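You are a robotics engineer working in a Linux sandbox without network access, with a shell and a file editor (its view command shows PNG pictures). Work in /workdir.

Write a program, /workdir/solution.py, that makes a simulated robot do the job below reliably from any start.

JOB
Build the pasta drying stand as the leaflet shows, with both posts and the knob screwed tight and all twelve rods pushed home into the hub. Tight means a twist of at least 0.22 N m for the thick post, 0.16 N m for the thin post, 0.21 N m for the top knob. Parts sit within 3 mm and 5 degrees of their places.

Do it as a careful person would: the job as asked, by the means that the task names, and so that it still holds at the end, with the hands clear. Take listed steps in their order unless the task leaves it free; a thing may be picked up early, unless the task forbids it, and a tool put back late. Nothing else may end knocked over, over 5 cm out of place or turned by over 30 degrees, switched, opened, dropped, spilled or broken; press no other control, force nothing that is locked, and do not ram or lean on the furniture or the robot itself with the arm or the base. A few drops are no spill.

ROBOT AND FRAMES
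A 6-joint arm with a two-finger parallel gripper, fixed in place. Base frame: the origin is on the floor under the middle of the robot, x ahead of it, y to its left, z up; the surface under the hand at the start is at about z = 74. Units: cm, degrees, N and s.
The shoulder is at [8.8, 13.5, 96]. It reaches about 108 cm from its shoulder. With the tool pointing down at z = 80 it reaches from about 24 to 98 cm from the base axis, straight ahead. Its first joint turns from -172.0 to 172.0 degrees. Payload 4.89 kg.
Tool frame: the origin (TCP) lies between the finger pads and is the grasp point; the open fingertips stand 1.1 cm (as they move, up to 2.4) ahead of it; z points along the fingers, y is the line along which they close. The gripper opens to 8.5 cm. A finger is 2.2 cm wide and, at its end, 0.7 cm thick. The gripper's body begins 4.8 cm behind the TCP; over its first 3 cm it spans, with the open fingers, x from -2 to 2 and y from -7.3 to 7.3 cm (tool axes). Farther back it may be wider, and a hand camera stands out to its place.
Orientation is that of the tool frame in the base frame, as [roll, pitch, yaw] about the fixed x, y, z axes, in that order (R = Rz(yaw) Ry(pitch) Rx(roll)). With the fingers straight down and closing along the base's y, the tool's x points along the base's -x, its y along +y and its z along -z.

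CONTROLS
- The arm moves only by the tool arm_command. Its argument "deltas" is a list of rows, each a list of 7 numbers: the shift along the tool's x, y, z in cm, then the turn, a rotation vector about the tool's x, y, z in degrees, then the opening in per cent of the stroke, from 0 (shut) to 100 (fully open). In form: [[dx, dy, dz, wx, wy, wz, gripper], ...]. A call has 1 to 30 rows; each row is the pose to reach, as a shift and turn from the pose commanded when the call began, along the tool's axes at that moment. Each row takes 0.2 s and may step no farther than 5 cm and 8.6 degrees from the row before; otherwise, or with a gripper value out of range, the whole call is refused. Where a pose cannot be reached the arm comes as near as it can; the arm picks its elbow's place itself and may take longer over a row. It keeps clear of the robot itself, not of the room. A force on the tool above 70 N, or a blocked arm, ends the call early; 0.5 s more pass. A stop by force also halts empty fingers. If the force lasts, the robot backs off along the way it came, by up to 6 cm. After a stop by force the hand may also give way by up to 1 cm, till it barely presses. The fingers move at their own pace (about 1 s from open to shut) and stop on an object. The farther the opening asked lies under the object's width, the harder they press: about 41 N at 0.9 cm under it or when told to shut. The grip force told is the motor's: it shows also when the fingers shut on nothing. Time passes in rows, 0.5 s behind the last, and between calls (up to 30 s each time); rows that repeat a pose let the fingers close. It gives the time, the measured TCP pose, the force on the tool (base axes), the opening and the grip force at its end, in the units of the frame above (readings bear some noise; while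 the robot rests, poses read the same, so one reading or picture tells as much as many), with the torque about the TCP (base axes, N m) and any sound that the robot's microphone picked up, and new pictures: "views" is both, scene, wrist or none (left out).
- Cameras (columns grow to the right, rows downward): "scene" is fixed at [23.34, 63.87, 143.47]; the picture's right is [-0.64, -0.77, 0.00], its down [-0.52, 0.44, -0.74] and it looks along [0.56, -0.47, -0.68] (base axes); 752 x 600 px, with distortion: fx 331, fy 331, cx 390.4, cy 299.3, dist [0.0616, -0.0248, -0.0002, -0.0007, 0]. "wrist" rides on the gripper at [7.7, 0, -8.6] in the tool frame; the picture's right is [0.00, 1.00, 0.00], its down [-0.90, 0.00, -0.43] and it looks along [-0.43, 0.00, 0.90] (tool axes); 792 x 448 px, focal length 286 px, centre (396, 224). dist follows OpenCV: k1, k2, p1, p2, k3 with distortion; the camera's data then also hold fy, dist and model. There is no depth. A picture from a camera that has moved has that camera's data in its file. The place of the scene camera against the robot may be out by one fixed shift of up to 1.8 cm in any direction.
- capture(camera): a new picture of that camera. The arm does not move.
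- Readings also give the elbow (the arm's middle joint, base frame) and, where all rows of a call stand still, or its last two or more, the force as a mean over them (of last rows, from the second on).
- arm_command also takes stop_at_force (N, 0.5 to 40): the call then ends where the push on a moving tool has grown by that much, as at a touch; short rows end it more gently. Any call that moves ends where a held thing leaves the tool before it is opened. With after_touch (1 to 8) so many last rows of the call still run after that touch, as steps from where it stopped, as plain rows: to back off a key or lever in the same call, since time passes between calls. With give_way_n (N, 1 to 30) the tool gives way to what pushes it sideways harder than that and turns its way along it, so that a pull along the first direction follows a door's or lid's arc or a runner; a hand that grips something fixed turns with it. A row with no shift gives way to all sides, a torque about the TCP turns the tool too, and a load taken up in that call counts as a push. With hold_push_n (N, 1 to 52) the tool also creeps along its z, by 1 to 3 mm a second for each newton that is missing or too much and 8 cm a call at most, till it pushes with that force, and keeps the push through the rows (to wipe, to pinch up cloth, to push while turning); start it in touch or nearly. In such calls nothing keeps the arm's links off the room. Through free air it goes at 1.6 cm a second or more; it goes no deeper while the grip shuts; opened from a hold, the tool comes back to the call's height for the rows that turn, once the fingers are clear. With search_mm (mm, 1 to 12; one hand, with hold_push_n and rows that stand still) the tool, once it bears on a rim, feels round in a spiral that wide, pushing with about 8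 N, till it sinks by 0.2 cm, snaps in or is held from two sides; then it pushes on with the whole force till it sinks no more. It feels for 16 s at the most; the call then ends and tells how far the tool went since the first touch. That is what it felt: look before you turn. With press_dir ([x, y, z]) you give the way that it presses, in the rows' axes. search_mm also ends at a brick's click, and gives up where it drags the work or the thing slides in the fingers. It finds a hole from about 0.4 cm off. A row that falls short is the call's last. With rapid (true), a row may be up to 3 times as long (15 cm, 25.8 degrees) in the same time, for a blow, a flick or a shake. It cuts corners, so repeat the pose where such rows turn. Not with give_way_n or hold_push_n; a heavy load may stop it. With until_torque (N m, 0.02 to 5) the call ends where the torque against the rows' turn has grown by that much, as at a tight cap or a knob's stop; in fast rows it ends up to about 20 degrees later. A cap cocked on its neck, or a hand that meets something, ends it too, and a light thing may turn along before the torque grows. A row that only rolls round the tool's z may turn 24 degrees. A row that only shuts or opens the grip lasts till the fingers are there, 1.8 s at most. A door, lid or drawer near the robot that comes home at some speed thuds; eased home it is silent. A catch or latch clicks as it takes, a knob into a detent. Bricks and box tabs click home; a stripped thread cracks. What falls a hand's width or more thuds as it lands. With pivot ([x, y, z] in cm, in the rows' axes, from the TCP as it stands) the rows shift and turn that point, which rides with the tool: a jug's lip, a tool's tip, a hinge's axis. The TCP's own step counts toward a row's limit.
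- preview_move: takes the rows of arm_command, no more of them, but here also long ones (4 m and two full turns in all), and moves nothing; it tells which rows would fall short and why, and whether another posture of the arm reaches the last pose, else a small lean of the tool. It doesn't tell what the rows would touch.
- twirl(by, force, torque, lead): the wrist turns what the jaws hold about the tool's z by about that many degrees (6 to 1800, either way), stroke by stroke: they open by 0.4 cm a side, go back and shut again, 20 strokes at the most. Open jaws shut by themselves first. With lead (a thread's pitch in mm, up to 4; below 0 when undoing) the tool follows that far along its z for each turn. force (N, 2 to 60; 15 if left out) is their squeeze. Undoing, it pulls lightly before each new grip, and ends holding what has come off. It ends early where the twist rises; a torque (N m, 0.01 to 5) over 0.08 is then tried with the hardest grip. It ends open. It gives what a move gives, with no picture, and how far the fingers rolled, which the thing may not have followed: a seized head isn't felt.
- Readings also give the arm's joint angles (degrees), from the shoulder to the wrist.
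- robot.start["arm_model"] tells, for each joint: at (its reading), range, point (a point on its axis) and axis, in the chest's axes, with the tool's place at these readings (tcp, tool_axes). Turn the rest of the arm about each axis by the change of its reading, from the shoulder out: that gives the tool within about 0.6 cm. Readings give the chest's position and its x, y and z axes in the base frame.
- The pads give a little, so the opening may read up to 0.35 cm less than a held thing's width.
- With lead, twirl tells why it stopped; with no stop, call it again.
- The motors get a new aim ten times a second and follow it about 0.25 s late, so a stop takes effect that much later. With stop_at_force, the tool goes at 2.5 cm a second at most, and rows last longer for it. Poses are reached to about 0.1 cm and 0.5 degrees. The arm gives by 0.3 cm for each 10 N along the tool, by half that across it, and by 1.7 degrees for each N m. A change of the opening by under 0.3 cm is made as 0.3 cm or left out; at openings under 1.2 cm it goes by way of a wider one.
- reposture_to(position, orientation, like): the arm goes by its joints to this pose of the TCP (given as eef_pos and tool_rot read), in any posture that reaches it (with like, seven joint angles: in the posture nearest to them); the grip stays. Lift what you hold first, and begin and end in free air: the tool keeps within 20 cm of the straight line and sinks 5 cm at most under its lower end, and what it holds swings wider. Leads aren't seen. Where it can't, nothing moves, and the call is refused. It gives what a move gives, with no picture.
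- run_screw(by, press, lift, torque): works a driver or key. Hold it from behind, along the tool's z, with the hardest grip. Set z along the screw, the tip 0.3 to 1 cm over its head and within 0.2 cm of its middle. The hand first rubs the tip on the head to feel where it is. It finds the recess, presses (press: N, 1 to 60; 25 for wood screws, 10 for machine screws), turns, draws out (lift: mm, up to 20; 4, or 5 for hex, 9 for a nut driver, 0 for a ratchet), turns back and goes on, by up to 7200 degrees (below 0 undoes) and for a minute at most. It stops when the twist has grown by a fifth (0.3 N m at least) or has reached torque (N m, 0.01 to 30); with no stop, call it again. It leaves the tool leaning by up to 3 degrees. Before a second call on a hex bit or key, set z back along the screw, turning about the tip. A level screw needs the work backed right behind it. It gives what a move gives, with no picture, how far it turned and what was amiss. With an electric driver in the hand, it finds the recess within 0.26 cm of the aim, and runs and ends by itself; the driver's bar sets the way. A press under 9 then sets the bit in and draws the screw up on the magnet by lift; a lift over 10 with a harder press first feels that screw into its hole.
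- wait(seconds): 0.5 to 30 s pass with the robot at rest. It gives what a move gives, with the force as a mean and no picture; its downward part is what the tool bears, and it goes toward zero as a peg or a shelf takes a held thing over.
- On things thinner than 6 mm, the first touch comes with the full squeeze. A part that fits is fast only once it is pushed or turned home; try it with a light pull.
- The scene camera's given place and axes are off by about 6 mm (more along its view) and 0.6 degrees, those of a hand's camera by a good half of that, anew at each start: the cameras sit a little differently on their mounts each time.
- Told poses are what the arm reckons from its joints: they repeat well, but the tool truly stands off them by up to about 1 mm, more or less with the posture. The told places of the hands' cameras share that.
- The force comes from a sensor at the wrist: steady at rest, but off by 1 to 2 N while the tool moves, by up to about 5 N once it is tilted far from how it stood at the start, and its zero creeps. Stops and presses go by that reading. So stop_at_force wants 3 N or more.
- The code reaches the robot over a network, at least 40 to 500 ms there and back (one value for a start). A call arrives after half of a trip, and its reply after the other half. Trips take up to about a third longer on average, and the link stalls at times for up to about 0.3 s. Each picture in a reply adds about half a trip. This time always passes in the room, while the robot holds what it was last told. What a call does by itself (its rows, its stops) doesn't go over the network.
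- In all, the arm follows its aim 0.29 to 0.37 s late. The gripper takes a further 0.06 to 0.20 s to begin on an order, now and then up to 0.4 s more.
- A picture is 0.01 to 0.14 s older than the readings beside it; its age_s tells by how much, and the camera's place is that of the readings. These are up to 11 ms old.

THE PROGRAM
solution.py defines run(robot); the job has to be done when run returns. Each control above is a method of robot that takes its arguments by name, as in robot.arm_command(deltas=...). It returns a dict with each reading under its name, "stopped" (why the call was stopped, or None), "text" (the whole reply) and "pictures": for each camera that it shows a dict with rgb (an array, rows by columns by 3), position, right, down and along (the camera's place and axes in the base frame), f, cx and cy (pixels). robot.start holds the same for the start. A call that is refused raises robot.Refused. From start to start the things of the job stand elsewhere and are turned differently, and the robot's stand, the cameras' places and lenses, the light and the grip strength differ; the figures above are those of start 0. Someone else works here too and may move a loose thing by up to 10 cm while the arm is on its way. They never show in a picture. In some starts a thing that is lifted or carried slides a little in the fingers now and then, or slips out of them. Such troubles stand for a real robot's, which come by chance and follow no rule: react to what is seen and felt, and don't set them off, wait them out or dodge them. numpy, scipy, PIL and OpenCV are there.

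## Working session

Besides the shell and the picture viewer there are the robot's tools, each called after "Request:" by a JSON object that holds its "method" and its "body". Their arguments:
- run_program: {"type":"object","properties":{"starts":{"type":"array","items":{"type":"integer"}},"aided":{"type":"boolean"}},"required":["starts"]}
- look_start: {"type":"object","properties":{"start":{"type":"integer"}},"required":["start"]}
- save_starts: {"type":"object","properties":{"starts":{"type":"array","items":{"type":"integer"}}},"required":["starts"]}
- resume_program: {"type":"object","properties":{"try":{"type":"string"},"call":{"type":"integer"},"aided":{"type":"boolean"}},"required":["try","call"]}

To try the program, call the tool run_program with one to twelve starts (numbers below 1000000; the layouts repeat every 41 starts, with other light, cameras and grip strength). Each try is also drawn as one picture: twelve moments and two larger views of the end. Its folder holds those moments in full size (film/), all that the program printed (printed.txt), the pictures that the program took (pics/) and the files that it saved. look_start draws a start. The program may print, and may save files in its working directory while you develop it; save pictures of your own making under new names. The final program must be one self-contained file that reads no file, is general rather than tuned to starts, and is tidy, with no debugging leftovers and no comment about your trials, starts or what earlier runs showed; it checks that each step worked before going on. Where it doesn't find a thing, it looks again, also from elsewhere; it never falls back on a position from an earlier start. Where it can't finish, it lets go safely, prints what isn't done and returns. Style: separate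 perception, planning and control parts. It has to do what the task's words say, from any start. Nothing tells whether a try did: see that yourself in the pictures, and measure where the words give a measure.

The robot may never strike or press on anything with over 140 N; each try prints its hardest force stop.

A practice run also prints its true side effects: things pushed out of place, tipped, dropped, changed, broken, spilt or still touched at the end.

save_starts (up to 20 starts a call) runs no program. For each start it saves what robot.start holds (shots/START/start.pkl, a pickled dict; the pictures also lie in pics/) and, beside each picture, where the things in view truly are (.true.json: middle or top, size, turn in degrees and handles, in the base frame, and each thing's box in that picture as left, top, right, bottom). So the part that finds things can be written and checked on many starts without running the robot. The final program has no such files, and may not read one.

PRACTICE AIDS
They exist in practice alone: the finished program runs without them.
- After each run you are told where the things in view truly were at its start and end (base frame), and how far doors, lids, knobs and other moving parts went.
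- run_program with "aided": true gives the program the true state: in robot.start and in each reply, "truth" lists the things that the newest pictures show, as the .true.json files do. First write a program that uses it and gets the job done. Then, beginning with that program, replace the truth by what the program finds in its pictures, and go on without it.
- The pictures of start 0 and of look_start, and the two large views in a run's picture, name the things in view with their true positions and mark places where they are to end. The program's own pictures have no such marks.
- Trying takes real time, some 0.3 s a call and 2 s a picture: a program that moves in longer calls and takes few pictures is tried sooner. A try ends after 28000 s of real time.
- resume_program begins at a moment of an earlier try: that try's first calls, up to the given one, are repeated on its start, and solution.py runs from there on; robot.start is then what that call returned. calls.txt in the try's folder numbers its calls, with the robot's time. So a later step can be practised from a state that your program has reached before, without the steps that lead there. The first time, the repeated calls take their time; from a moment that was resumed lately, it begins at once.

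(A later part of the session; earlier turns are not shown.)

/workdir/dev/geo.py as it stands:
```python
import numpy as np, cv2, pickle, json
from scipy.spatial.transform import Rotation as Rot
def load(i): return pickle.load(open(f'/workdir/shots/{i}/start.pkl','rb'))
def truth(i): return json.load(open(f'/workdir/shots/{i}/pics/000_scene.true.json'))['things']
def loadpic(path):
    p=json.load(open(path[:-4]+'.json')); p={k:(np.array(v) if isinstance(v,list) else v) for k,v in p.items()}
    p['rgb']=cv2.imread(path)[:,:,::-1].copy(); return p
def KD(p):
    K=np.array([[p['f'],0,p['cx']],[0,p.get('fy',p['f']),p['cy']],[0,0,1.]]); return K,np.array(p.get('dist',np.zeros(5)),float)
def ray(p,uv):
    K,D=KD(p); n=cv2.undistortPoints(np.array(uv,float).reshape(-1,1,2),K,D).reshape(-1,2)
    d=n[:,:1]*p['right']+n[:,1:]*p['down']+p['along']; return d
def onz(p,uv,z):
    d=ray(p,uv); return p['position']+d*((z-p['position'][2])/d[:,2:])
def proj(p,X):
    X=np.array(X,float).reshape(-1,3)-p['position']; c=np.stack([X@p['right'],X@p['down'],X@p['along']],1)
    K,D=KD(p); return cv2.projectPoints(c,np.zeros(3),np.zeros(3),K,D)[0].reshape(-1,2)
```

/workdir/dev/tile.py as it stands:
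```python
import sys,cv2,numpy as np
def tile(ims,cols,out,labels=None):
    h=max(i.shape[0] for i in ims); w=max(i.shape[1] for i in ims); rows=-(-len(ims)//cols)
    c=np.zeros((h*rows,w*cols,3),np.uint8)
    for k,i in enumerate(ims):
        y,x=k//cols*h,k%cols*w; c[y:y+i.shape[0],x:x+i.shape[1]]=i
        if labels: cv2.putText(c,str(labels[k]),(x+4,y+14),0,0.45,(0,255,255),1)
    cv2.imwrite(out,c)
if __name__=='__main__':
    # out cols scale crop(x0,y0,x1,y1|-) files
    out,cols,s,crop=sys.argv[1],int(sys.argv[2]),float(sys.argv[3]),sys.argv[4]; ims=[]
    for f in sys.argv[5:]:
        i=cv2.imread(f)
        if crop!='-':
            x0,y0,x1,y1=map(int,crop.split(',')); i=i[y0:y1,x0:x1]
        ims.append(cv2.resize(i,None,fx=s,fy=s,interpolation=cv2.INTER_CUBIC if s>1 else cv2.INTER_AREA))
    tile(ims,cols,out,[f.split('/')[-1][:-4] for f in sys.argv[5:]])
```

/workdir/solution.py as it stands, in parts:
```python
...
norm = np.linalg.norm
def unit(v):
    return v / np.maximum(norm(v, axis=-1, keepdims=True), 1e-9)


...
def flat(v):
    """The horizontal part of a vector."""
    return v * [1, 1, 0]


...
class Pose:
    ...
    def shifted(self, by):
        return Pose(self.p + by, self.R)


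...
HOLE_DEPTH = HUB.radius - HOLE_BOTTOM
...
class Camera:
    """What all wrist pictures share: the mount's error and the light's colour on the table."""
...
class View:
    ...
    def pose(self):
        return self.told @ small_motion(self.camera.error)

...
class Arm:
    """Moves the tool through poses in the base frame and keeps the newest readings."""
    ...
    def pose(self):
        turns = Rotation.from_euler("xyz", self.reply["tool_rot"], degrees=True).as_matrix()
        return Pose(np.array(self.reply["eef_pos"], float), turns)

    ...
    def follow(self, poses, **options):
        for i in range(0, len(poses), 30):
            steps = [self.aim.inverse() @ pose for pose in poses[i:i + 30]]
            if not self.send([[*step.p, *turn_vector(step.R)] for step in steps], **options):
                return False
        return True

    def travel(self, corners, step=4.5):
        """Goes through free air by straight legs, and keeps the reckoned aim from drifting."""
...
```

```bash
cd /workdir && cat src/50_job.py
```

```text
# =============================================================================
# Job
# =============================================================================

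ATTEMPTS = 6
ROD_NUDGES = ((0, 0), (0, 0.12), (0, -0.12), (0.12, 0), (-0.12, 0), (0, 0.26), (0, -0.26), (0, 0.42), (0, -0.42))


class Stuck(Exception):
    """The job cannot be finished."""


class Scene:
    """What is known of the table and the things on it."""

    def __init__(self):
        self.fixed = [Solid(upright(BASE_AXIS + Z * 50), np.array([13, 13, 50]), True)]
        self.rests = []
        self.table = None
        self.loose = []
        self.foot = None
        self.built = [FOOT]
        self.tight = []
        self.phase = None
        self.filled = []

    def set_table(self, table):
        self.table = table
        deep, wide = np.array(TABLE_SIZE) / 2
        self.fixed.append(box(table, (deep, deep + 50), (-wide - 100, wide + 100), (-TABLE, 150)))

    def add(self, thing):
        self.loose.append(thing)
        if thing.part is ROD and abs(thing.centre[2] - TABLE - REST_HEIGHT) < 0.3:
            cradle = upright(thing.centre, azimuth(thing.axis))
            self.rests.append(box(cradle, (-5.6, 5.6), (-2.7, 2.7), (-REST_HEIGHT, 0.1)))

    def forget(self, thing):
        self.loose = [other for other in self.loose if other is not thing]

    def all(self, part):
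        return [thing for thing in self.loose if thing.part is part]

    def mounted(self, part):
        return Thing(part, flat(self.foot) + Z * level(part), Z)

    def rod_in(self, hole):
        out = heading(self.phase + hole * 360 / RODS)
        return Thing(ROD, self.mounted(HUB).at(HOLE_HEIGHT) + out * HOLE_BOTTOM, out)

    def stand(self):
        if self.foot is None:
            return []
        return [self.mounted(part) for part in self.built] + [self.rod_in(hole) for hole in self.filled]

    def above(self, part):
        """The solids of the stand that come after a part."""
        return solids_of(self.stand()[STACK.index(part) + 1:])

    def solids(self, but=None, rests=True):
        things = [thing for thing in self.loose if thing is not but] + self.stand()
        return self.fixed + self.rests * rests + solids_of(things)

    def screens(self):
        """The tall things that can hide a part."""
        return self.fixed + self.above(DISH)

    def area(self, near=None, reach=80.0):
        """Points on the table top, all over it or near a place."""
        points = grid(self.table.p if near is None else near, reach, 0.5)
        return points[np.all(abs(self.table.local(points)[:, :2]) < np.array(TABLE_SIZE) / 2 + 1, axis=1)]

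    def missing(self):
        """What is left to do, in words."""
        steps = [f"{part.name} not on" for part in STACK if part not in self.built]
        steps += [f"{part.name} not tight" for part in self.built if part.twist and part not in self.tight]
        return steps + [f"{RODS - len(self.filled)} rods not home"] * (len(self.filled) < RODS)


@dataclass
class Load:
    """A part in the hand, in the tool frame, as it was taken up and as it is now."""
    grasp: Grasp
    taken: Thing
    seemed: Thing        # how the camera alone placed it then
    now: Thing


class Builder:
    def __init__(self, robot):
        self.camera = Camera()
        self.arm = Arm(robot, self.camera)
        self.scene = Scene()
        self.load = None
        self.hole = None

    # ---- getting about ------------------------------------------------------

    def go(self, goal, opening=None):
        """Takes the hand, and what it holds, to a pose by a free way."""
        arm, scene = self.arm, self.scene
        held = self.load and self.load.now
        wide = arm.width if held else max(arm.opening, opening or 0)
        top = [box(scene.table, (-100, 100), (-100, 100), (-10, 0))] if scene.table else []
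        corners = route(arm.aim, goal, wide, scene.solids() + top, held)
        if corners is None:
            raise Mishap("there is no free way")
        arm.opening = arm.opening if opening is None else opening
        arm.travel(corners, 3.5 if held else 4.5)
        if norm(arm.pose.p - goal.p) > 1.5:
            raise Mishap("the arm fell short")

    def past_load(self, view):
        """Notes that the held part hides some of a picture."""
        if self.load:
            view.hand += self.load.now.moved(view.tool).solids()
        return view

    def look_from(self, poses, most):
        """Pictures from some of the poses, skipping those that can't be reached."""
        views = []
        for pose in poses:
            try:
                self.go(pose, None if self.load else STROKE)
            except Mishap:
                continue
            views.append(self.past_load(self.arm.look()))
            if len(views) == most:
                break
        return views

    def look_over(self, place, sides, radius):
        """Pictures from high up, at some angles to either side of a place's bearing."""
        return self.look_from([overview(azimuth(place - BASE_AXIS) + side, radius) for side in sides], len(sides))

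    def look_at(self, target, distance, most, leans=(0, 15, 30), apart=70):
        """Pictures of a place from different sides."""
        poses = []
        for pose in viewpoints(target, distance, leans, self.scene.solids(), STROKE, self.load and self.load.now):
            if all(angle(flat(pose.R[:, 0]), flat(other.R[:, 0])) > apart for other in poses):
                poses.append(pose)
        views = self.look_from(poses, most)
        if not views:
            raise Mishap("no viewpoint can be reached")
        return views

    # ---- finding things -----------------------------------------------------

    def survey(self):
        """Finds the table, the leaflet, the foot and the loose parts."""
        arm, scene = self.arm, self.scene
        start = arm.aim.p
        arm.travel([Pose(flat(start) + Z * max(start[2], TABLE + 40), arm.aim.R)])
        views = self.look_over(start, (0,), 55)
        self.camera.tint = views[0].table[1:]
        views += self.look_over(start, (25, -30), 55)
        middle = find_table(views, start).p
        views += self.look_over(middle, (-15,), 55)
        scene.set_table(find_table(views, middle))
        views += self.look_over(scene.table.p, (-37, -14, 11, 33), 78)
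        leaflet = find_leaflet(views, scene.area()[::4])
        if leaflet is None:
            views += self.look_over(scene.table.p, (40, 20, 0, -20, -40), 42)
            leaflet = find_leaflet(views, scene.area()[::2])
        if leaflet is None:
            raise Stuck("the leaflet was not found")
        scene.fixed += leaflet_solids(leaflet)
        views += self.locate_foot(views)
        for part in (*STACK[1:], ROD):
            for thing in find_parts(views, part, scene.area(), scene.fixed, RODS if part is ROD else 1):
                scene.add(thing)

    def locate_foot(self, views):
        """Measures the foot, and the camera's mount by it, from close by. Gives those pictures."""
        scene = self.scene
        for _ in range(3):
            for foot in candidates(views, FOOT, scene.area()[::3], FOOT.length / 2, False, scene.fixed, 2):
                close = self.look_at(foot.at(FOOT.length), 30, 3)
                for some in (close, close + views):
                    foot, = calibrate(self.camera, some, [foot], scene.fixed)
                if fit(close, foot, ON_TABLE, scene.fixed, reach=0.4)[1] > 0.5:
                    scene.foot = foot.base
                    return close
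                self.camera.error = np.zeros(6)
            views = self.look_over(scene.table.p, (35, 10, -15, -40), 62)
        raise Stuck("the marble foot was not found")

    def seek(self, part, near=None):
        """Looks for a part that isn't where it was, first near a place, then all over the table."""
        scene = self.scene
        rounds = [(lambda: self.look_at(flat(near) + Z * TABLE, 38, 2), near, 25)] * (near is not None)
        rounds += [(lambda: self.look_over(scene.table.p, (50, 20, -10, -40), 50), None, 80),
                   (lambda: self.look_over(scene.table.p, (-37, -14, 11, 33), 78), None, 80),
                   (lambda: self.look_at(scene.foot, 32, 4, leans=(35, 20)), scene.foot, 30)]
        views = []
        for look, middle, reach in rounds:
            views += look()
            known = scene.all(part)
            for thing in find_parts(views, part, scene.area(middle, reach), scene.screens(), len(known) + 1):
                if all(other.solids()[0].distance(thing.centre) > 0.7 for other in known):
                    scene.add(thing)
                    return thing
        raise Stuck(f"the {part.name} was not found")

    def check_stand(self, view):
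        """Makes sure that the stand is still where it was."""
        scene = self.scene
        base = scene.mounted(DISH if DISH in scene.built else FOOT)
        screens = scene.fixed + scene.above(base.part)
        if len(find_edges(view, base, 0.1, screens).points) < 25:
            return
        seen, support = fit([view], base, ON_TABLE, screens)
        if support > 0.35 and seen.apart(base) < 0.6:
            return
        views = self.look_at(base.centre, 42, 3)
        seen, support = fit(views, base, ON_TABLE, screens)
        if support < 0.4 or seen.apart(base) > 0.6:
            guesses = candidates(views, base.part, scene.area(base.base, 15), base.centre[2] - TABLE, False, most=3)
            seen, support = max((fit(views, guess, ON_TABLE) for guess in guesses or [base]), key=lambda f: f[1])
        if support < 0.4:
            raise Mishap("the stand is out of sight")
        if seen.apart(base) > 0.3:
            scene.foot = flat(seen.base) + Z * TABLE
            if scene.phase is not None:
                self.measure_holes()
        self.go(view.tool.shifted(flat(scene.foot - base.base)))

    def measure_holes(self):
        scene = self.scene
        views = self.look_at(scene.mounted(HUB).centre, 22, 2, leans=(30, 40), apart=30)
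        hub, support = fit(views, scene.mounted(HUB), ON_TABLE, scene.above(HUB), reach=0.5)
        phase = hole_phase(views, hub, scene.above(HUB))
        if phase is None or support < 0.4:
            raise Mishap("the hub's holes cannot be made out")
        scene.foot = flat(hub.base) + Z * TABLE
        scene.phase = phase if scene.phase is None else scene.phase + wrap(RODS * (phase - scene.phase)) / RODS

    def resight(self, thing, view):
        """Measures a loose thing anew. Gives None, and forgets it, if it has gone."""
        scene = self.scene
        seen, support = fit([view], thing, ON_TABLE, scene.screens())
        scene.forget(thing)
        if support < 0.55:
            return None
        if seen.lying and seen.part.stud:
            seen = right_way_round([view], seen)
        scene.loose.append(seen)
        return seen

    # ---- taking and holding -------------------------------------------------

    def plan(self, thing, target, lead):
        scene = self.scene
        return plan_transfer(thing, target, lead, scene.solids(thing, thing.part is not ROD), scene.solids(thing))

    def pick(self, thing, target, lead):
        """Takes a thing in such a way that it can be set at its target."""
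        arm, scene = self.arm, self.scene
        for _ in range(ATTEMPTS):
            grasp = self.plan(thing, target, lead)
            if grasp is None:
                raise Stuck(f"the {thing.part.name} is out of reach")
            self.go(backed_off(grasp.pose, STANDOFF), grasp.opening)
            seen = self.resight(thing, arm.look())
            if seen and seen.apart(thing) < 0.8:
                break
            thing = seen or self.seek(thing.part, thing.centre)
        else:
            raise Mishap(f"the {thing.part.name} does not stay put")
        grasp = grasp.carried_to(seen if seen.axis @ grasp.thing.axis > 0 else seen.reversed())
        arm.travel([backed_off(grasp.pose, STANDOFF - 2)])
        arm.feel([(backed_off(grasp.pose, 1), 0.5), (grasp.pose, 0.25)], 5)
        there, support = fit([arm.look()], grasp.thing, ON_TABLE, reach=0.5)
        scene.forget(seen)
        if norm(arm.pose.p - grasp.pose.p) > 0.4 or support < 0.4 or there.apart(grasp.thing) > 0.6:
            arm.travel([backed_off(grasp.pose, STANDOFF)])
            self.seek(thing.part, thing.centre)
            raise Mishap(f"the {thing.part.name} is not between the fingers")
        arm.grip(0)
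        view = arm.look()
        seemed = fit_held(view, grasp.thing.moved(view.tool.inverse()))[0]
        taken = fit([view], there, ON_TABLE, reach=0.4)[0].moved(view.tool.inverse())
        taken = seemed if thing.part is DISH else taken
        self.load = Load(grasp, taken, seemed, taken)
        self.check_grip()
        arm.travel([arm.aim.shifted(Z * 2.5)], 1.5)

    def holds(self):
        return -0.45 < self.arm.width - self.load.grasp.width < 0.4 and self.arm.width > 0.2

    def check_grip(self):
        if not self.holds():
            raise Mishap(f"the {self.load.now.part.name} is not in the hand")

    def check_load(self, view):
        """Measures how the held part has slid in the fingers. Gives how far since the last look."""
        load, last = self.load, self.load.now
        self.check_grip()
        seems, support = refit_held(view, load.seemed)
        if support < 0.4:
            raise Mishap(f"the {load.now.part.name} cannot be made out in the hand")
        load.now = Thing(seems.part, load.taken.base + seems.base - load.seemed.base,
                         unit(load.taken.axis + seems.axis - load.seemed.axis))
        return load.now.apart(last)

    def bringing(self, target):
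        """The tool pose, turned as little as may be, that has the held part at a target."""
        held, turns = self.load.now, self.arm.aim.R
        R = swing(turns @ held.axis, target.axis) @ turns
        return Pose(target.base - R @ held.base, R)

    def present(self, target, lead):
        """Brings the held part to its lead before a target and gives the picture from there."""
        arm, load = self.arm, self.load
        for _ in range(ATTEMPTS):
            self.check_grip()
            placing = plan_placing(load.now, arm.roll, load.grasp.opening, target, lead, self.scene.solids())
            if placing is None:
                self.put_back()
                raise Mishap(f"the {target.part.name} cannot reach its place as it is held")
            self.go(placing[1].shifted(lead))
            view = arm.look()
            if self.check_load(view) < 0.6:
                return view
        raise Mishap(f"the {target.part.name} keeps sliding in the fingers")

    def release(self, back=STANDOFF):
        arm = self.arm
        arm.grip(self.load.grasp.opening)
        self.load = None
        arm.travel([backed_off(arm.aim, back)], 2)

    def put_back(self):
        """Sets the held part down where it was taken from."""
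        arm, grasp, held = self.arm, self.load.grasp, self.load.now
        R = swing(grasp.pose.R @ held.axis, grasp.thing.axis) @ grasp.pose.R
        pose = Pose(grasp.thing.base - R @ held.base, R)
        self.go(pose.shifted(Z * 3))
        arm.feel([(pose.shifted(Z * 0.5), 0.4), (pose.shifted(-Z * 0.2), 0.15)], 4)
        self.release()
        self.scene.loose.append(grasp.thing)

    # ---- the stack ----------------------------------------------------------

    def mount(self, part):
        if part not in self.scene.built:
            self.put_on(part)
        if part.twist:
            self.screw(part)
        self.check_seat(part)

    def put_on(self, part):
        """Takes a part and lowers it over the stud on top of the stand."""
        arm, scene = self.arm, self.scene
        stud = max(level(below) + below.stud for below in scene.built)
        lead = Z * (stud + HOVER - level(part))
        if not self.load:
            self.pick((scene.all(part) or [self.seek(part)])[0], scene.mounted(part), lead)
        self.check_stand(self.past_load(self.present(scene.mounted(part), lead)))
        seated = self.bringing(scene.mounted(part))
        arm.travel([seated.shifted(lead - Z * 0.5)], 1)

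        def height():
            return arm.pose.world(self.load.now.base)[2]

        arm.feel([(seated.shifted(lead - Z * (HOVER + 0.5)), 0.2)], 4)
        if height() > stud - 0.4:
            arm.search(-Z, 6)
        if height() > stud - 0.4:
            arm.travel([arm.aim.shifted(Z * 2)], 1)
            raise Mishap(f"the {part.name} did not find the stud")
        seated = Pose(flat(arm.aim.p) + Z * seated.p[2], seated.R)
        slow = 1.15 if part.twist else 0.4
        legs = [(seated.shifted(Z * slow), 0.4)] * int(height() > level(part) + slow + 0.2)
        arm.feel(legs + [(seated.shifted(-Z * 0.4), 0.15)], 4)
        self.release(5)
        scene.built.append(part)

    def check_seat(self, part):
        """Makes sure that a part sits where it belongs."""
        scene = self.scene
        place = scene.mounted(part)
        views = self.look_at(place.centre, 18 + 1.5 * part.radius, 2, leans=(25, 35, 10), apart=30)
        seen, support = fit(views, place, ON_STUD, reach=0.6)
        if support < 0.4:
            scene.built.remove(part)
            raise Mishap(f"the {part.name} is not on the stand")

    def screw(self, part):
        """Runs a threaded part down stroke by stroke and tightens it."""
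        arm, width = self.arm, 2 * part.radius
        reach_in, way_out = {THICK: (-0.2, 4), THIN: (-2.1, 7), KNOB: (0.3, 4)}[part]
        place = self.scene.mounted(part).at(part.length - reach_in)
        lowest = place[2] - 0.6
        start = Pose(place, rolled(place, -Z, np.array(-160.0)))
        self.go(start.shifted(Z * way_out), width + 1.4)
        arm.feel([(start, 0.5)], 5)
        for _ in range(14):
            unloaded = arm.force
            arm.grip(width - 0.35)
            if abs(arm.width - width) > 0.5:
                self.scene.built.remove(part)
                raise Mishap(f"the {part.name} is not on its stud")
            arm.give_way(unloaded)
            place = arm.aim.p
            resists = arm.spin(160 - arm.roll, 0.6 * part.twist)
            if not resists:
                arm.give_way(unloaded)
                place = flat(arm.aim.p) + Z * max(arm.aim.p[2], lowest)
            arm.grip(width + 1.0)
            if resists:
                arm.roll_to(-70, place)
                if self.tighten(part):
                    self.scene.tight.append(part)
                    arm.travel([arm.aim.shifted(Z * way_out)], 2)
                    return
            arm.roll_to(-160, place)
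        raise Stuck(f"the {part.name} does not get tight")

    def tighten(self, part):
        """Turns on with a harder and harder grip, whose slip limits the twist. Tells whether it is tight."""
        arm, width = self.arm, 2 * part.radius
        unloaded, zero = arm.force, arm.twist
        for squeeze in (0.6, 0.85, 1.3, 1.3):
            arm.grip(width - squeeze)
            twists = []
            for _ in range(4):
                arm.give_way(unloaded)
                twists.append(arm.wrench(6) - zero)
            twist = sorted(twists)[-2]
            if not 0.3 < twist / part.twist < 1.35:
                break
        arm.grip(width + 1.4)
        return twist > 1.1 * part.twist

    # ---- the rods -----------------------------------------------------------

    def next_rod_and_hole(self):
        """The rod nearest the stand, and the hole next in the row that leaves the others most room."""
        scene = self.scene
        rods = sorted(scene.all(ROD) or [self.seek(ROD)], key=lambda rod: norm(rod.centre - scene.foot))
        holes = [min(scene.filled) - 1, max(scene.filled) + 1] if scene.filled else range(RODS)

        def crowding(hole):
            return sum(np.exp(-norm(flat(scene.rod_in(hole).at(ROD.length) - rod.centre)) / 5) for rod in rods)

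        for rod, hole in product(rods, sorted(holes, key=crowding)):
            target = scene.rod_in(hole)
            if self.plan(rod, target, target.axis * (HOLE_DEPTH + HOVER)):
                return rod, hole
        raise Stuck("no rod can be brought to the next hole")

    def insert_rod(self):
        arm, scene = self.arm, self.scene
        if not self.load:
            rod, self.hole = self.next_rod_and_hole()
            target = scene.rod_in(self.hole)
            self.pick(rod, target, target.axis * (HOLE_DEPTH + HOVER))
        target = scene.rod_in(self.hole)
        out, left = target.axis, np.cross(Z, target.axis)
        view = self.present(target, out * (HOLE_DEPTH + HOVER))
        tip = view.tool.world(fit_held(view, self.load.now, IN_PINCH)[0].base)
        aside = hole_offset(view, target.at(HOLE_DEPTH), out)
        if aside is None:
            self.check_stand(self.past_load(view))
            aside, target = 0.0, scene.rod_in(self.hole)
        else:
            aside -= (tip - view.tool.world(self.load.now.base)) @ left
        if abs(aside) > 0.45:
            self.measure_holes()
            raise Mishap("the hole is not where it was")
        home = self.bringing(target).shifted(left * aside)
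        for sideways, up in ROD_NUDGES:
            if self.push_home(home.shifted(left * sideways + Z * up), out):
                self.check_grip()
                self.release(4)
                scene.filled.append(self.hole)
                return
        arm.travel([home.shifted(out * (HOLE_DEPTH + HOVER))], 1)
        self.measure_holes()
        raise Mishap("the rod did not go into its hole")

    def push_home(self, home, out):
        """Tries to push the held rod into the hub along a line. Tells whether it went to the bottom."""
        arm = self.arm
        mouth = home.shifted(out * (HOLE_DEPTH + 0.5))
        arm.travel([mouth], 1)
        self.check_grip()
        stopped = arm.feel([(home.shifted(out * (HOLE_DEPTH - 0.4)), 0.12), (home.shifted(out * 0.45), 0.3),
                            (home.shifted(-out * 0.6), 0.06)], 3.5)
        if stopped and (arm.pose.p - home.p) @ out < 0.45:
            return True
        arm.travel([mouth], 1)
        return False

    def check_rods(self):
        scene = self.scene
        views = self.look_at(scene.mounted(HUB).centre, 30, 3)
        for hole in scene.filled:
            rod = scene.rod_in(hole)
            fit(views, rod, ANYHOW, solids_of(scene.stand()[:len(STACK)]))

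    # ---- the whole ----------------------------------------------------------

    def persist(self, step, *arguments):
        """Runs a step, and again after a mishap."""
        for attempt in range(ATTEMPTS):
            try:
                if attempt:
                    self.recover()
                return step(*arguments)
            except Mishap as mishap:
                print(f"Trying again: {mishap}.")
        raise Stuck("a step failed again and again")

    def recover(self):
        """Frees the hand if it holds nothing, and finds a part that it has lost."""
        arm, load = self.arm, self.load
        if load and self.holds():
            return
        self.load, where = None, arm.pose.p
        arm.grip(max(arm.width, load.grasp.opening) if load else arm.width + 1.4)
        arm.travel([backed_off(arm.aim, 4)], 2)
        if load:
            self.seek(load.now.part, where)

    def build(self):
        self.survey()
        for part in STACK[1:]:
            self.persist(self.mount, part)
        self.persist(self.measure_holes)
        while len(self.scene.filled) < RODS:
            self.persist(self.insert_rod)
        self.persist(self.check_rods)

    def withdraw(self):
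        """Lets go of whatever is held, on the table if it can, and clears the work."""
        arm = self.arm
        try:
            if self.load and self.holds():
                self.put_back()
            self.load = None
            self.go(overview(azimuth(arm.aim.p - BASE_AXIS), 48), STROKE)
        except (Mishap, arm.robot.Refused) as trouble:
            print(f"The hand could not be cleared: {trouble}.")


def run(robot):
    builder = Builder(robot)
    try:
        builder.build()
    except (Stuck, Mishap, robot.Refused) as trouble:
        print(f"Not finished, as {trouble}: {', '.join(builder.scene.missing())}.")
    builder.withdraw()
```

```bash
cd /workdir && cat dev/hook.py dev/run.py dev/rods.py dev/lib.py; ls runs | tail -30; du -sh runs; df -h /workdir
```

```text
# ---- development instrumentation
import pickle, time, traceback
def _f(v): return np.array2string(np.asarray(v,float),precision=2,suppress_small=True,separator=',').replace(' ','')
_LOG=open('log.txt','w'); _N=[0]; _T={}
def _log(*a): print(*a,file=_LOG,flush=True)
_send=Arm.send
def _s(self,rows,**o):
    r=_send(self,rows,**o); l=self.reply; _N[0]+=1
    extra=[x for x in l['text'].split('\n') if not x.startswith('stopped') and x.split(':')[0] not in('clock','eef_pos','tool_rot','force','torque','grip_width','grasp_force','joint angles','elbow','chest position','chest axes',"joints allow a turn about the tool's z of",'mean force','stopped','truth') and x]
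    who=[f.name for f in traceback.extract_stack()[-6:-1] if f.name not in('follow','w','_s','persist')]
    _log(' c%d t%.0f'%(_N[0],l['clock']),'/'.join(who[-2:]),len(rows),_f(l['eef_pos']),'e',_f(self.pose.p-self.aim.p),'q7 %.0f'%l['joint angles'][6],'F',_f(l['force']),'Tz',l['torque'][2],'w',l['grip_width'],l['grasp_force'],(l['stopped'] or '')[:48],str(extra)[:260] if extra else '')
    return r
Arm.send=_s
_look=Arm.look; _V=[]
def _l(self):
    v=_look(self); _V.append((self.reply['clock'],v.told.p,v.told.R,v.tool.p,v.tool.R,self.width)); pickle.dump(_V,open('views.pkl','wb')); _log(' look',len(_V)-1); return v
Arm.look=_l
_fit=fit
def fit(views,thing,slack,solids=(),frame=None,reach=0.8):
    t,s=_fit(views,thing,slack,solids,frame,reach); who=traceback.extract_stack()[-2].name
    if who not in('<listcomp>','<genexpr>','find_parts'): _log('  fit',who,thing.part.name,_f(t.centre),'d',_f(t.centre-thing.centre),'ang %.1f sup %.2f'%(angle(t.axis,thing.axis),s))
    return t,s
def _wrap(name):
    f=getattr(Builder,name)
    def w(self,*a,**k):
        _log('>>',name,*[getattr(x,'name',None) or getattr(getattr(x,'part',None),'name','') for x in a]); t0=time.process_time()
        try: r=f(self,*a,**k)
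        except (Mishap,Stuck) as e: _log('!!',name,e); raise
        if name=='survey':
            s=self.scene; _log('cal',_f(self.camera.error),'foot',_f(s.foot),'cpu %.0f'%(time.process_time()-t0)); [_log('   ',t.part.name,_f(t.centre),_f(t.axis)) for t in s.loose if t.part is not ROD]; _log('    rods',len(s.all(ROD)))
            pickle.dump(dict(foot=s.foot,table=(s.table.p,s.table.R),fixed=[(x.pose.p,x.pose.R,x.half,x.round) for x in s.fixed],loose=[(t.part.name,t.base,t.axis) for t in s.loose],error=self.camera.error,tint=self.camera.tint),open('scene.pkl','wb'))
            if _STOP=='survey': raise Stuck('dev stop %d'%len(s.loose))
        if name=='check_load': _log('  load',_f(self.load.now.base),_f(self.load.now.axis),'slid %.2f'%self.load.now.apart(self.load.taken))
        if name=='measure_holes': _log('  phase %.2f'%self.scene.phase,_f(self.scene.foot))
        return r
    setattr(Builder,name,w)
for _n in ('survey','seek','pick','put_on','screw','tighten','measure_holes','insert_rod','recover','check_load','check_seat','check_rods','put_back','withdraw'): _wrap(_n)
_ho=hole_offset
def hole_offset(*a):
    r=_ho(*a); _log('  hole',r if r is None else '%.2f'%r); return r
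_run=run
def run(robot):
    try: _run(robot)
    except Exception: _log(traceback.format_exc()); print(traceback.format_exc()[-600:])
    pickle.dump(_V,open('views.pkl','wb')); _log('cpu',time.process_time())
from lib import *
class Run:
    def __init__(s,d):
        s.d=d if d.startswith('/') else '/workdir/'+d; s.sc=pickle.load(open(s.d+'/scene.pkl','rb')); s.V=pickle.load(open(s.d+'/views.pkl','rb'))
        s.files=sorted(glob.glob(s.d+'/pics/*_wrist.png'),key=lambda f:int(os.path.basename(f).split('_')[0]))[1:]
        s.cam=Camera(); s.cam.error=s.sc['error']; s.cam.tint=s.sc['tint']
    def view(s,i):
        t,cp,cR,tp,tR,w=s.V[i]; p=loadpic(s.files[i]); v=View(p,Pose(tp,tR),w,s.cam); v.rgb=p['rgb']; return v
    def scene(s):
        sc=Scene(); sc.table=Pose(*s.sc['table']); sc.fixed=[Solid(Pose(p,R),h,r) for p,R,h,r in s.sc['fixed']]; sc.foot=s.sc['foot']
        P={p.name:p for p in (*STACK,ROD)}
        for n,b,a in s.sc['loose']: sc.add(Thing(P[n],b,a))
        return sc
import sys,re,numpy as np
for d in sys.argv[1:]:
    L=open(d+'/log.txt').read().split('\n'); print(d); cur=None
    foot=None; out=[]
    for l in L:
        if 'phase' in l: foot=np.array(eval(l.split()[-1])); out.append(' {%s}'%l.split()[1])
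        if l.startswith('>> insert_rod'): out.append('\n   ')
        if foot is None: continue
        if l.startswith('  hole'): out.append(' h'+l.split()[1])
        if l.startswith('  load'): out.append(' s'+l.split()[-1]); x=eval(l.split()[1])
        if 'push_home/feel' in l:
            p=np.array(eval(re.search(r'\[[^\]]*\]',l).group(0))); r=np.hypot(*(p-foot)[:2])
            out.append(' q%s r%.2f%s'%(re.search(r'q7 (\S+)',l).group(1),r-np.hypot(x[0],0)-2.6,'!' if 'stopped' in l else ''))
        if l.startswith('!!'): out.append(' '+l[3:40])
    print(''.join(out))
import glob,json,pickle,sys,time,os
sys.path.insert(0,'/workdir/dev')
for _f in sorted(glob.glob('/workdir/src/[0-9]*.py')): exec(compile(open(_f).read(),_f,'exec'))
from geo import loadpic
from tile import tile
np.set_printoptions(precision=2,suppress=True,linewidth=160)
_a=unit(np.array([-0.4323,0,0.9018])); CAMT=Pose(np.array([7.7,0,-8.6]),np.stack([Y,np.cross(_a,Y),_a],1))
def mkview(f,cam,w=8.5):
    p=loadpic(f); told=Pose(p['position'],np.column_stack([p[k] for k in('right','down','along')]))
    v=View(p,told@CAMT.inverse(),w,cam); v.rgb=p['rgb']; return v
def draw(v,things,solids=(),box_=None,s=1,reach=0.15):
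    im=cv2.resize(v.rgb[...,::-1],None,fx=s,fy=s,interpolation=cv2.INTER_CUBIC)
    for t in things:
        e=find_edges(v,t,reach,solids); near=(abs(e.offsets)<np.maximum(1.2,0.09*norm(e.slopes,axis=1)))&(e.weights>0.25)
        for u,k in zip(v.project(e.points),near):
            x,y=((u+.5)*s).astype(int); im[y:y+1+(s>1),x:x+1+(s>1)]=(0,255,0) if k else (255,0,255)
    if box_ is not None:
        x0,y0,x1,y1=[int(c*s) for c in box_]; im=im[max(y0,0):y1,max(x0,0):x1]
    return im
def crop(v,t,half=100,s=2,things=None,solids=()):
    c=np.clip(v.project(t.centre),half,v.size-half); return draw(v,things or [t],solids,(*(c-half),*(c+half)),s)
014_start4
015_start4
016_start4
017_start4
018_start4
019_start0
019_start1
019_start2
019_start3
019_start5
019_start6
019_start7
019_start8
020_start0
020_start32
021_start0
021_start3
022_start0
023_start0
023_start1
023_start10
023_start2
023_start20
023_start28
023_start32
023_start5
023_start6
023_start7
023_start8
023_start9
823M	runs
Filesystem      Size  Used Avail Use% Mounted on
/dev/vda        252G  2.4G   79G   3% /
```

```bash
cd /workdir && python3 dev/rods.py runs/023_start{0,1,5,6,7,8,9,10}; sed -n 280,305p runs/023_start0/calls.txt | cut -c1-200
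```

```text
runs/023_start0
 {-3.62}
    s0.00 h0.06 q163 r2.04! q164 r1.96! q163 r2.07! q163 r0.46!
    s0.00 h0.12 q152 r-0.06!
    s0.00 h0.08 q-158 r-0.09!
    s0.00 h0.08 q-131 r-0.11!
    s0.00 h0.14 q125 r-0.04!
    s0.00 h0.04 q-103 r-0.08!
    s0.00 h0.02 q-74 r-0.04!
    s0.00 h0.04 q-40 r-0.06!
    s0.00 h0.02 q-4 r-0.03!
    s0.00 h0.02 q32 r-0.01!
    s0.00 h0.08 q68 r2.00! q68 r2.05! q68 r2.17! q68 r2.06! q68 r2.06! q68 r2.08! q68 r2.26! q68 r2.27! q68 r2.28! measure_holes the hub's holes cannot  insert_rod the hub's holes cannot be 
    s0.00 h0.10 q68 r1.97! q66 r-0.04!
    s0.00 h0.10 q96 r-0.03!
runs/023_start1
 {14.03}
    s0.00 h0.04 q-166 r0.02!
    s0.00 h0.02 q161 r0.01!
    s0.14 h-0.02 q-146 r-0.10!
    s0.00 h0.00 q134 r0.03!
    s0.00 h0.00 q-118 r0.01!
    s0.00 h-0.02 q106 r0.01!
    s0.00 h0.02 q-89 r-0.00!
    s0.00 h-0.02 q-58 r-0.02!
    s0.00 h-0.02 q-25 r0.01!
    s0.00 h0.02 q10 r-0.01!
    s0.00 h-0.02 q43 r-0.04!
    s0.00 h-0.02 q76 r-0.04!
runs/023_start5
 {13.82}
    s0.00 h0.12 q165 r0.10!
    s0.00 h0.12 q152 r2.14! q152 r0.06!
    s0.00 h0.12 q-156 r-0.01!
    s0.00 h0.06 q125 r0.20!
    s0.00 h0.14 q-129 r-0.07!
    s0.00 h0.00 q98 r2.14! q98 r2.12! q98 r2.13! q98 r2.17! q98 r2.15! q98 r2.25! q98 r2.27! q98 r2.40! q98 r2.39! {14.03} insert_rod the rod did not go into it
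    s0.00 h-0.04 q96 r0.11!
    s0.00 h0.08 q-104 r1.90! q-102 r-0.10!
    s0.00 h0.02 q-72 r-0.11!
    s0.00 h0.00 q-39 r-0.10!
    s0.00 h-0.08 q-3 r-0.04!
    s0.00 h-0.12 q33 r2.04! q32 r-0.02!
    s0.00 h-0.12 q65 r0.08!
runs/023_start6
 {6.76}
    s0.00 h-0.06 q8 r0.02!
    s0.00 h-0.04 q-32 r2.02! q-30 r0.01!
    s0.00 h-0.02 q-66 r0.04!
    s0.00 h-0.04 q46 r-0.02!
    s0.00 h-0.04 q-100 r2.10! q-97 r0.03!
    s0.00 h-0.02 q79 r0.06!
    s0.00 h-0.06 q-124 r0.07!
    s0.19 h-0.12 q-150 r-0.06!
    s0.00 h-0.10 q-164 r2.08! q-165 r2.06! q-164 r2.01! q-164 r2.13! q-164 r0.01!
    s0.00 h-0.08 q161 r0.06!
    s0.00 h-0.08 q137 r2.10! q137 r2.08! q137 r2.18! q137 r2.17! q137 r2.13! q138 r2.23! q137 r2.38! q138 r2.38! q137 r2.37! measure_holes the hub's holes cannot  insert_rod the hub's holes cannot be 
    s0.00 h-0.04 q135 r0.03!
    s0.00 h-0.04 q111 r2.00! q111 r2.04! q111 r2.13! q111 r2.09! q111 r2.04! q111 r2.12! q111 r2.21! q111 r2.20! q111 r2.29! measure_holes the hub's holes cannot  insert_rod the hub's holes cannot be 
    s0.00 h-0.04 q111 r2.06! q111 r2.03! q111 r2.24! q111 r2.08! q111 r2.05! q111 r2.10! q111 r2.25! q110 r2.22! q111 r2.30! measure_holes the hub's holes cannot  insert_rod the hub's holes cannot be 
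    s0.00 h-0.02 q108 r-0.05!
runs/023_start7
 {-2.87}
    s0.00 h0.00 q164 r0.15!
    s0.00 h0.06 q-166 r0.13!
    s0.00 h0.00 q143 r2.15! q143 r2.22! q143 r2.22! q143 r2.13! q142 r0.13!
    s0.00 h0.08 q-140 r0.10!
    s0.00 h0.06 q-115 r1.99! q-113 r-0.03!
    s0.00 h0.04 q-84 r-0.01!
    s0.00 h0.00 q-51 r-0.02!
    s0.00 h-0.04 q-17 r-0.05!
    s0.00 h-0.08 q19 r-0.07!
    s0.00 h-0.08 q54 r-0.02!
    s0.00 h-0.08 q85 r-0.03!
    s0.00 h-0.04 q115 r0.09!
runs/023_start8
 {-5.18}
    s0.00 h-0.04 q-5 r1.03!
    s0.00 hNone q30 r1.88! q28 r-0.20!
    s0.00 h0.00 q-42 r1.97! q-42 r2.06! q-42 r1.97! q-41 r2.05! q-42 r2.07! q-41 r2.12! q-42 r2.17! q-42 r2.26! q-42 r2.26! {-5.24} insert_rod the rod did not go into it
    s0.00 h0.00 q-40 r-0.03!
    s0.00 h-0.02 q68 r2.10! q69 r2.08! q68 r2.14! q68 r2.01! q68 r2.12! q68 r2.10! q69 r2.30! q69 r2.33! q68 r2.33! measure_holes the hub's holes cannot  insert_rod the hub's holes cannot be 
    s0.00 h-0.02 q68 r2.01! q66 r0.01!
    s0.00 h0.00 q97 r0.06!
    s0.00 h0.02 q125 r0.02!
    s0.00 h0.04 q153 r2.04! q152 r0.00!
    s0.00 h0.04 q162 r-0.04!
    s0.00 h0.04 q-157 r-0.06!
    s0.00 h0.04 q-132 r2.02! q-133 r2.04! q-132 r2.06! q-132 r2.08! q-133 r2.08! q-132 r2.21! q-133 r2.20! q-132 r2.21! q-133 r2.31! measure_holes the hub's holes cannot  insert_rod the hub's holes cannot be 
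    s0.00 h0.04 q-131 r-0.02!
    s0.00 h-0.02 q-73 r-0.04!
    s0.00 h0.00 q-103 r-0.03!
runs/023_start9
 {-13.54}
    s0.00 h-0.02 q164 r0.13!
    s0.00 h0.00 q150 r0.08!
    s0.00 h0.06 q-157 r0.04!
    s0.00 h-0.02 q124 r0.15!
    s0.00 h0.02 q-132 r2.02! q-131 r0.01!
    s0.00 h-0.08 q97 r2.16! q95 r0.13!
    s0.00 h0.06 q-102 r-0.04!
    s0.00 h0.00 q-72 r-0.06!
    s0.00 h0.00 q-39 r-0.08!
    s0.00 h-0.04 q-5 r2.01! q-4 r1.11! q-5 r2.06! q-5 r2.07! q-4 r1.98! q-4 r2.04! q-5 r2.27! q-4 r2.06! q-5 r2.28! measure_holes the hub's holes cannot  insert_rod the hub's holes cannot be 
    s0.33 h-0.06 q-5 r2.10! q-4 r0.06!
    s0.00 h-0.10 q32 r2.12! q30 r0.02!
    s0.00 h-0.06 q64 r0.11!
runs/023_start10
 {-5.13}
    s0.00 h0.04 q164 r0.01!
    s0.23 h0.02 q-158 r0.08!
    s0.22 h0.06 q149 r-0.02!
    s0.00 h0.04 q-132 r1.96! q-131 r1.96! q-132 r2.02! q-131 r1.96! q-132 r2.04! q-131 r2.03! q-132 r2.16! q-132 r2.23! q-132 r2.23! {-5.57} insert_rod the rod did not go into it
    s0.24 h0.06 q-130 r-0.08!
    s0.00 h0.08 q122 r0.07!
    s0.00 h0.10 q-104 r1.91! q-102 r-0.13!
    s0.00 h0.06 q-71 r-0.08!
    s0.00 h0.02 q-40 r1.96! q-39 r-0.09!
    s0.00 h0.02 q-5 r0.02!
    s0.00 h0.00 q30 r2.03! q30 r0.01!
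    s0.00 h0.02 q62 r0.04!
    s0.00 h0.04 q93 r0.07!
280 615.7 s arm_command
281 615.9 s capture
282 617.4 s arm_command
283 621.7 s arm_command
284 622.0 s capture
285 623.9 s arm_command
286 624.1 s capture
287 625.8 s arm_command
288 633.7 s arm_command
289 635.6 s arm_command
290 635.9 s capture
291 637.4 s arm_command
292 643.2 s arm_command
293 644.9 s arm_command
294 646.4 s arm_command
295 652.7 s arm_command
296 653.0 s capture
297 654.5 s arm_command
298 658.8 s arm_command
299 659.0 s capture
300 661.1 s arm_command
301 661.4 s capture
302 663.1 s arm_command
303 669.1 s arm_command
304 669.4 s capture
305 670.9 s arm_command
```

```bash
cd /workdir && grep -n "insert_rod" runs/023_start0/log.txt | head -4; awk '/>> insert_rod/{n++} n==2' runs/023_start0/log.txt | cut -c1-190 | head -70
```

```text
350:>> insert_rod
385:>> insert_rod
411:>> insert_rod
436:>> insert_rod
>> insert_rod
>> pick drying rod drying rod 
 c227 t616 go/travel 25 [40.76,-38.65,86.53] e [0.06,-0.08,0.05] q7 -24 F [1.,0.8,0.2] Tz 0.02 w 2.24 0.1  
 look 53
  fit resight drying rod [39.79,-37.86,76.09] d [0.03,-0.04,-0.] ang 0.1 sup 0.99
 c228 t617 pick/travel 2 [40.79,-38.62,84.52] e [0.06,-0.01,0.04] q7 -24 F [0.3,0.3,0.5] Tz 0.01 w 2.24 0.0  
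 c229 t622 pick/feel 17 [40.82,-38.66,77.53] e [0.09,-0.05,0.05] q7 -24 F [0.3,0.3,1.1] Tz 0.01 w 2.24 0.1  
 look 54
  fit pick drying rod [39.83,-37.87,76.09] d [0.03,-0.,0.] ang 0.0 sup 0.98
 c230 t624 pick/grip 2 [40.82,-38.66,77.53] e [0.09,-0.05,0.05] q7 -24 F [0.2,0.4,0.9] Tz 0.01 w 0.94 41.2  
 look 55
  fit fit_held drying rod [39.81,-37.89,76.07] d [0.02,-0.03,-0.01] ang 0.6 sup 0.91
  fit pick drying rod [39.81,-37.89,76.09] d [-0.02,-0.02,-0.] ang 0.2 sup 0.90
 c231 t626 pick/travel 3 [40.8,-38.63,80.05] e [0.07,-0.02,0.07] q7 -24 F [0.9,0.5,-0.5] Tz 0.0 w 0.94 40.8  
 c232 t634 go/travel 30 [67.44,-26.05,106.34] e [-0.03,0.05,-0.] q7 153 F [0.3,0.6,0.4] Tz 0.02 w 0.94 40.8  
 c233 t636 go/travel 5 [66.18,-19.83,96.78] e [0.01,0.,0.04] q7 153 F [0.8,0.4,0.6] Tz 0.02 w 0.94 40.8  
 look 56
>> check_load 
  fit fit_held drying rod [67.44,-19.85,95.34] d [-0.01,0.03,0.02] ang 0.2 sup 0.89
  load [-6.23,-0.05,1.46] [1.,0.,-0.] slid 0.00
  fit fit_held drying rod [67.44,-19.85,95.32] d [-0.01,0.03,-0.01] ang 0.2 sup 0.90
  hole 0.12
 c234 t637 push_home/travel 2 [65.46,-19.69,96.75] e [-0.01,0.,0.01] q7 153 F [0.7,0.8,0.5] Tz 0.01 w 0.94 41.1  
 c235 t643 push_home/feel 30 [62.59,-19.5,96.71] e [0.,0.,0.] q7 152 F [1.8,0.5,0.1] Tz 0.01 w 0.94 41.2 stopped in row 25: the force on the tool changed 
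 c236 t645 release/grip 2 [62.59,-19.5,96.71] e [0.,0.,0.] q7 152 F [0.9,0.6,0.5] Tz 0.01 w 2.24 0.1  
 c237 t646 release/travel 3 [62.58,-19.49,100.78] e [-0.02,0.01,0.07] q7 152 F [0.5,1.1,-0.1] Tz 0.01 w 2.24 0.0  
```

```bash
cd /workdir && cat > dev/exp_rod.py <<'EOF'

def _f(v): return np.array2string(np.asarray(v,float),precision=2,suppress_small=True,separator=',').replace(' ','')
def run(robot):
    arm=Arm(robot,Camera()); arm.opening=0
    R=arm.aim.R; out=-R[:,0]; out=unit(flat(out)); left=np.cross(Z,out); B=np.array([out,left,Z])
    home=Pose(np.array([62.62,-19.5,96.71]),R)
    def st(tag):
        d=B@(arm.pose.p-home.p)
        print(tag,'t%.0f'%arm.reply['clock'],'pos',_f(d),'F',_f(B@(arm.force-F0)),'T',_f(B@(np.array(arm.reply['torque'])-T0)),(arm.reply['stopped'] or '')[:30])
    print(out)
    for sy,sz in ((0,0),(0.15,0),(-0.15,0),(0,0.15),(0,-0.15),(0.27,0),(0,-0.27)):
        h=home.shifted(left*sy+Z*sz)
        arm.travel([h.shifted(out*(HOLE_DEPTH+0.5))],1)
        arm.follow([h.shifted(out*(HOLE_DEPTH+0.1))]*4)
        F0,T0=arm.force,np.array(arm.reply['torque'])
        print('--- offset',sy,sz)
        for d in np.arange(0.0,-0.75,-0.08):
            arm.follow([h.shifted(out*(HOLE_DEPTH+d))]*3); st(' %.2f'%d)
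            if norm(arm.force-F0)>5: break
        arm.travel([h.shifted(out*(HOLE_DEPTH+0.5))],1)
    print(arm.reply['text'])
EOF
cat src/[0-4]*.py dev/exp_rod.py > solution.py
```

```text
(no output)
```

Request:
{"method": "resume_program", "body": {"try": "runs/023_start0", "call": 289}}

```text
start 0: the program ran to its end; ended at 723 s after 59 calls; force stops 0; side effects: ps rod is still touched; picture: runs/024_start0/film.png
truly, at the start (base frame, cm): marble foot middle [53.7, -18.9, 76.2], turned -44.0 degrees; flour dish middle [91.8, -22.0, 75.2], turned -131.0 degrees; rod hub middle [38.5, -66.7, 75.8], turned -179.0 degrees; brass collar middle [90.8, -0.5, 74.5], turned 166.0 degrees; drying rod middle [83.5, 10.8, 76.1], turned -67.0 degrees; drying rod middle [80.5, 9.6, 76.1], turned -67.0 degrees; drying rod middle [77.6, 8.4, 76.1], turned -67.0 degrees; drying rod middle [74.6, 7.1, 76.1], turned -67.0 degrees; drying rod middle [71.7, 5.9, 76.1], turned -67.0 degrees; drying rod middle [68.7, 4.7, 76.1], turned -67.0 degrees; drying rod middle [41.8, -35.2, 76.1], turned -38.0 degrees; drying rod middle [39.8, -37.8, 76.1], turned -38.0 degrees; drying rod middle [37.8, -40.3, 76.1], turned -38.0 degrees; drying rod middle [35.8, -42.8, 76.1], turned -38.0 degrees; drying rod middle [33.8, -45.3, 76.1], turned -38.0 degrees; drying rod middle [31.8, -47.8, 76.1], turned -38.0 degrees
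truly, at the end (base frame, cm): marble foot middle [53.3, -18.8, 76.6], turned -44.0 degrees; flour dish middle [53.3, -18.9, 77.8], turned -135.0 degrees; rod hub middle [52.4, -18.9, 96.3], turned -153.0 degrees; brass collar middle [52.2, -18.8, 98.6], turned 142.0 degrees; drying rod middle [83.5, 10.8, 76.1], turned -67.0 degrees; drying rod middle [80.5, 9.6, 76.1], turned -67.0 degrees; drying rod middle [77.6, 8.4, 76.1], turned -67.0 degrees; drying rod middle [74.6, 7.1, 76.1], turned -67.0 degrees; drying rod middle [71.7, 5.9, 76.1], turned -67.0 degrees; drying rod middle [68.7, 4.7, 76.1], turned -67.0 degrees; drying rod middle [61.5, -24.5, 95.7], turned 149.0 degrees; drying rod middle [62.5, -19.5, 96.2], turned 176.0 degrees; drying rod middle [37.8, -40.3, 76.1], turned -38.0 degrees; drying rod middle [35.8, -42.8, 76.1], turned -38.0 degrees; drying rod middle [33.8, -45.3, 76.1], turned -38.0 degrees; drying rod middle [31.8, -47.8, 76.1], turned -38.0 degrees
0.02,0.01,0.] 
 -0.08 t666 pos [2.45,-0.14,-0.36] F [-0.06,-0.61,-0.8] T [0.07,-0.08,0.] 
 -0.16 t667 pos [2.37,-0.2,-0.39] F [0.95,-0.84,-2.5] T [0.09,-0.07,0.01] 
 -0.24 t669 pos [2.32,-0.18,-0.43] F [0.57,-1.17,-2.1] T [0.15,-0.05,0.] 
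 -0.32 t670 pos [2.32,-0.17,-0.44] F [1.16,-0.93,-3.7] T [0.11,-0.07,0.] 
 -0.40 t672 pos [2.19,-0.17,-0.52] F [2.05,-0.67,-4.5] T [0.06,-0.02,0.] 
 -0.48 t673 pos [2.11,-0.22,-0.57] F [2.84,-0.52,-6.5] T [0.03,0.07,0.] 
--- offset 0 0.15
 0.00 t679 pos [2.59,-0.05,-0.3] F [0.97,-1.14,-0.9] T [0.02,0.11,-0.05] 
 -0.08 t680 pos [2.52,-0.08,-0.34] F [0.87,0.46,-1.8] T [-0.09,0.09,-0.01] 
 -0.16 t682 pos [2.5,-0.06,-0.35] F [1.72,-0.29,-3.] T [-0.08,0.18,-0.04] 
 -0.24 t683 pos [2.36,-0.09,-0.42] F [2.53,-0.34,-4.3] T [-0.05,0.25,-0.03] 
 -0.32 t685 pos [2.35,-0.09,-0.42] F [2.78,0.48,-3.7] T [-0.06,0.27,-0.02] 
 -0.40 t686 pos [2.25,-0.05,-0.43] F [2.83,-0.32,-4.] T [-0.08,0.25,-0.05] 
 -0.48 t688 pos [2.16,-0.09,-0.48] F [3.26,0.71,-4.9] T [-0.07,0.13,0.01] 
--- offset 0 -0.15
 0.00 t694 pos [2.38,0.02,-0.23] F [-0.08,-0.31,0.] T [0.04,-0.02,-0.02] 
 -0.08 t695 pos [2.33,0.01,-0.25] F [0.61,-0.06,-1.8] T [0.01,0.,-0.01] 
 -0.16 t697 pos [2.25,0.01,-0.31] F [1.65,-0.7,-2.4] T [0.04,0.,-0.03] 
 -0.24 t698 pos [2.24,0.02,-0.3] F [1.24,-0.52,-0.6] T [0.02,-0.35,-0.04] 
 -0.32 t700 pos [2.13,-0.01,-0.39] F [5.11,0.02,-6.1] T [0.03,-0.27,-0.01] 
--- offset 0.27 0
 0.00 t705 pos [2.43,0.29,-0.13] F [-0.24,0.59,1.2] T [-0.08,-0.31,0.] 
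 -0.08 t707 pos [2.35,0.3,-0.18] F [-0.15,0.79,1.4] T [-0.1,-0.31,0.] 
 -0.16 t708 pos [2.3,0.29,-0.21] F [1.35,0.89,-2.2] T [-0.07,-0.03,0.03] 
 -0.24 t710 pos [2.27,0.3,-0.23] F [1.33,1.09,-1.1] T [-0.13,-0.34,0.] 
 -0.32 t711 pos [2.17,0.27,-0.32] F [3.03,1.19,-4.4] T [-0.1,-0.22,0.05] 
--- offset 0 -0.27
 0.00 t717 pos [2.35,0.08,-0.18] F [0.93,-0.44,-0.6] T [0.,-0.06,-0.02] 
 -0.08 t718 pos [2.26,0.05,-0.22] F [1.92,-0.28,-2.7] T [0.01,0.13,0.01] 
 -0.16 t720 pos [2.22,-0.03,-0.29] F [2.51,-0.04,-3.5] T [0.,0.11,0.01] 
 -0.24 t721 pos [2.16,-0.,-0.33] F [3.56,-0.88,-4.5] T [0.,0.13,-0.03] 
clock: 722.5
eef_pos: [59.92, -19.36, 96.68]
tool_rot: [179.9, 0.0, -3.5]
force: [8.5, -0.6, 1.2]
torque: [-0.03, 0.05, 0.04]
grip_width: 0.91
grasp_force: 40.9
joint angles: [-33.3, 13.7, 0.0, 101.1, 114.8, 90.1, 150.3]
elbow: [14.8, -4.91, 137.3]
joints allow a turn about the tool's z of: [20.0, -320.0]
chest position: [0.03, 0.0, 96.0]
chest axes: [[1.0, 0.0, -0.0002], [0.0, 1.0, 0.0], [0.0002, 0.0, 1.0]]
```

```bash
cd /workdir && sed -i 's/out=-R\[:,0\]/out=R[:,0]/' dev/exp_rod.py && cat src/[0-4]*.py dev/exp_rod.py > solution.py
```

```text
(no output)
```

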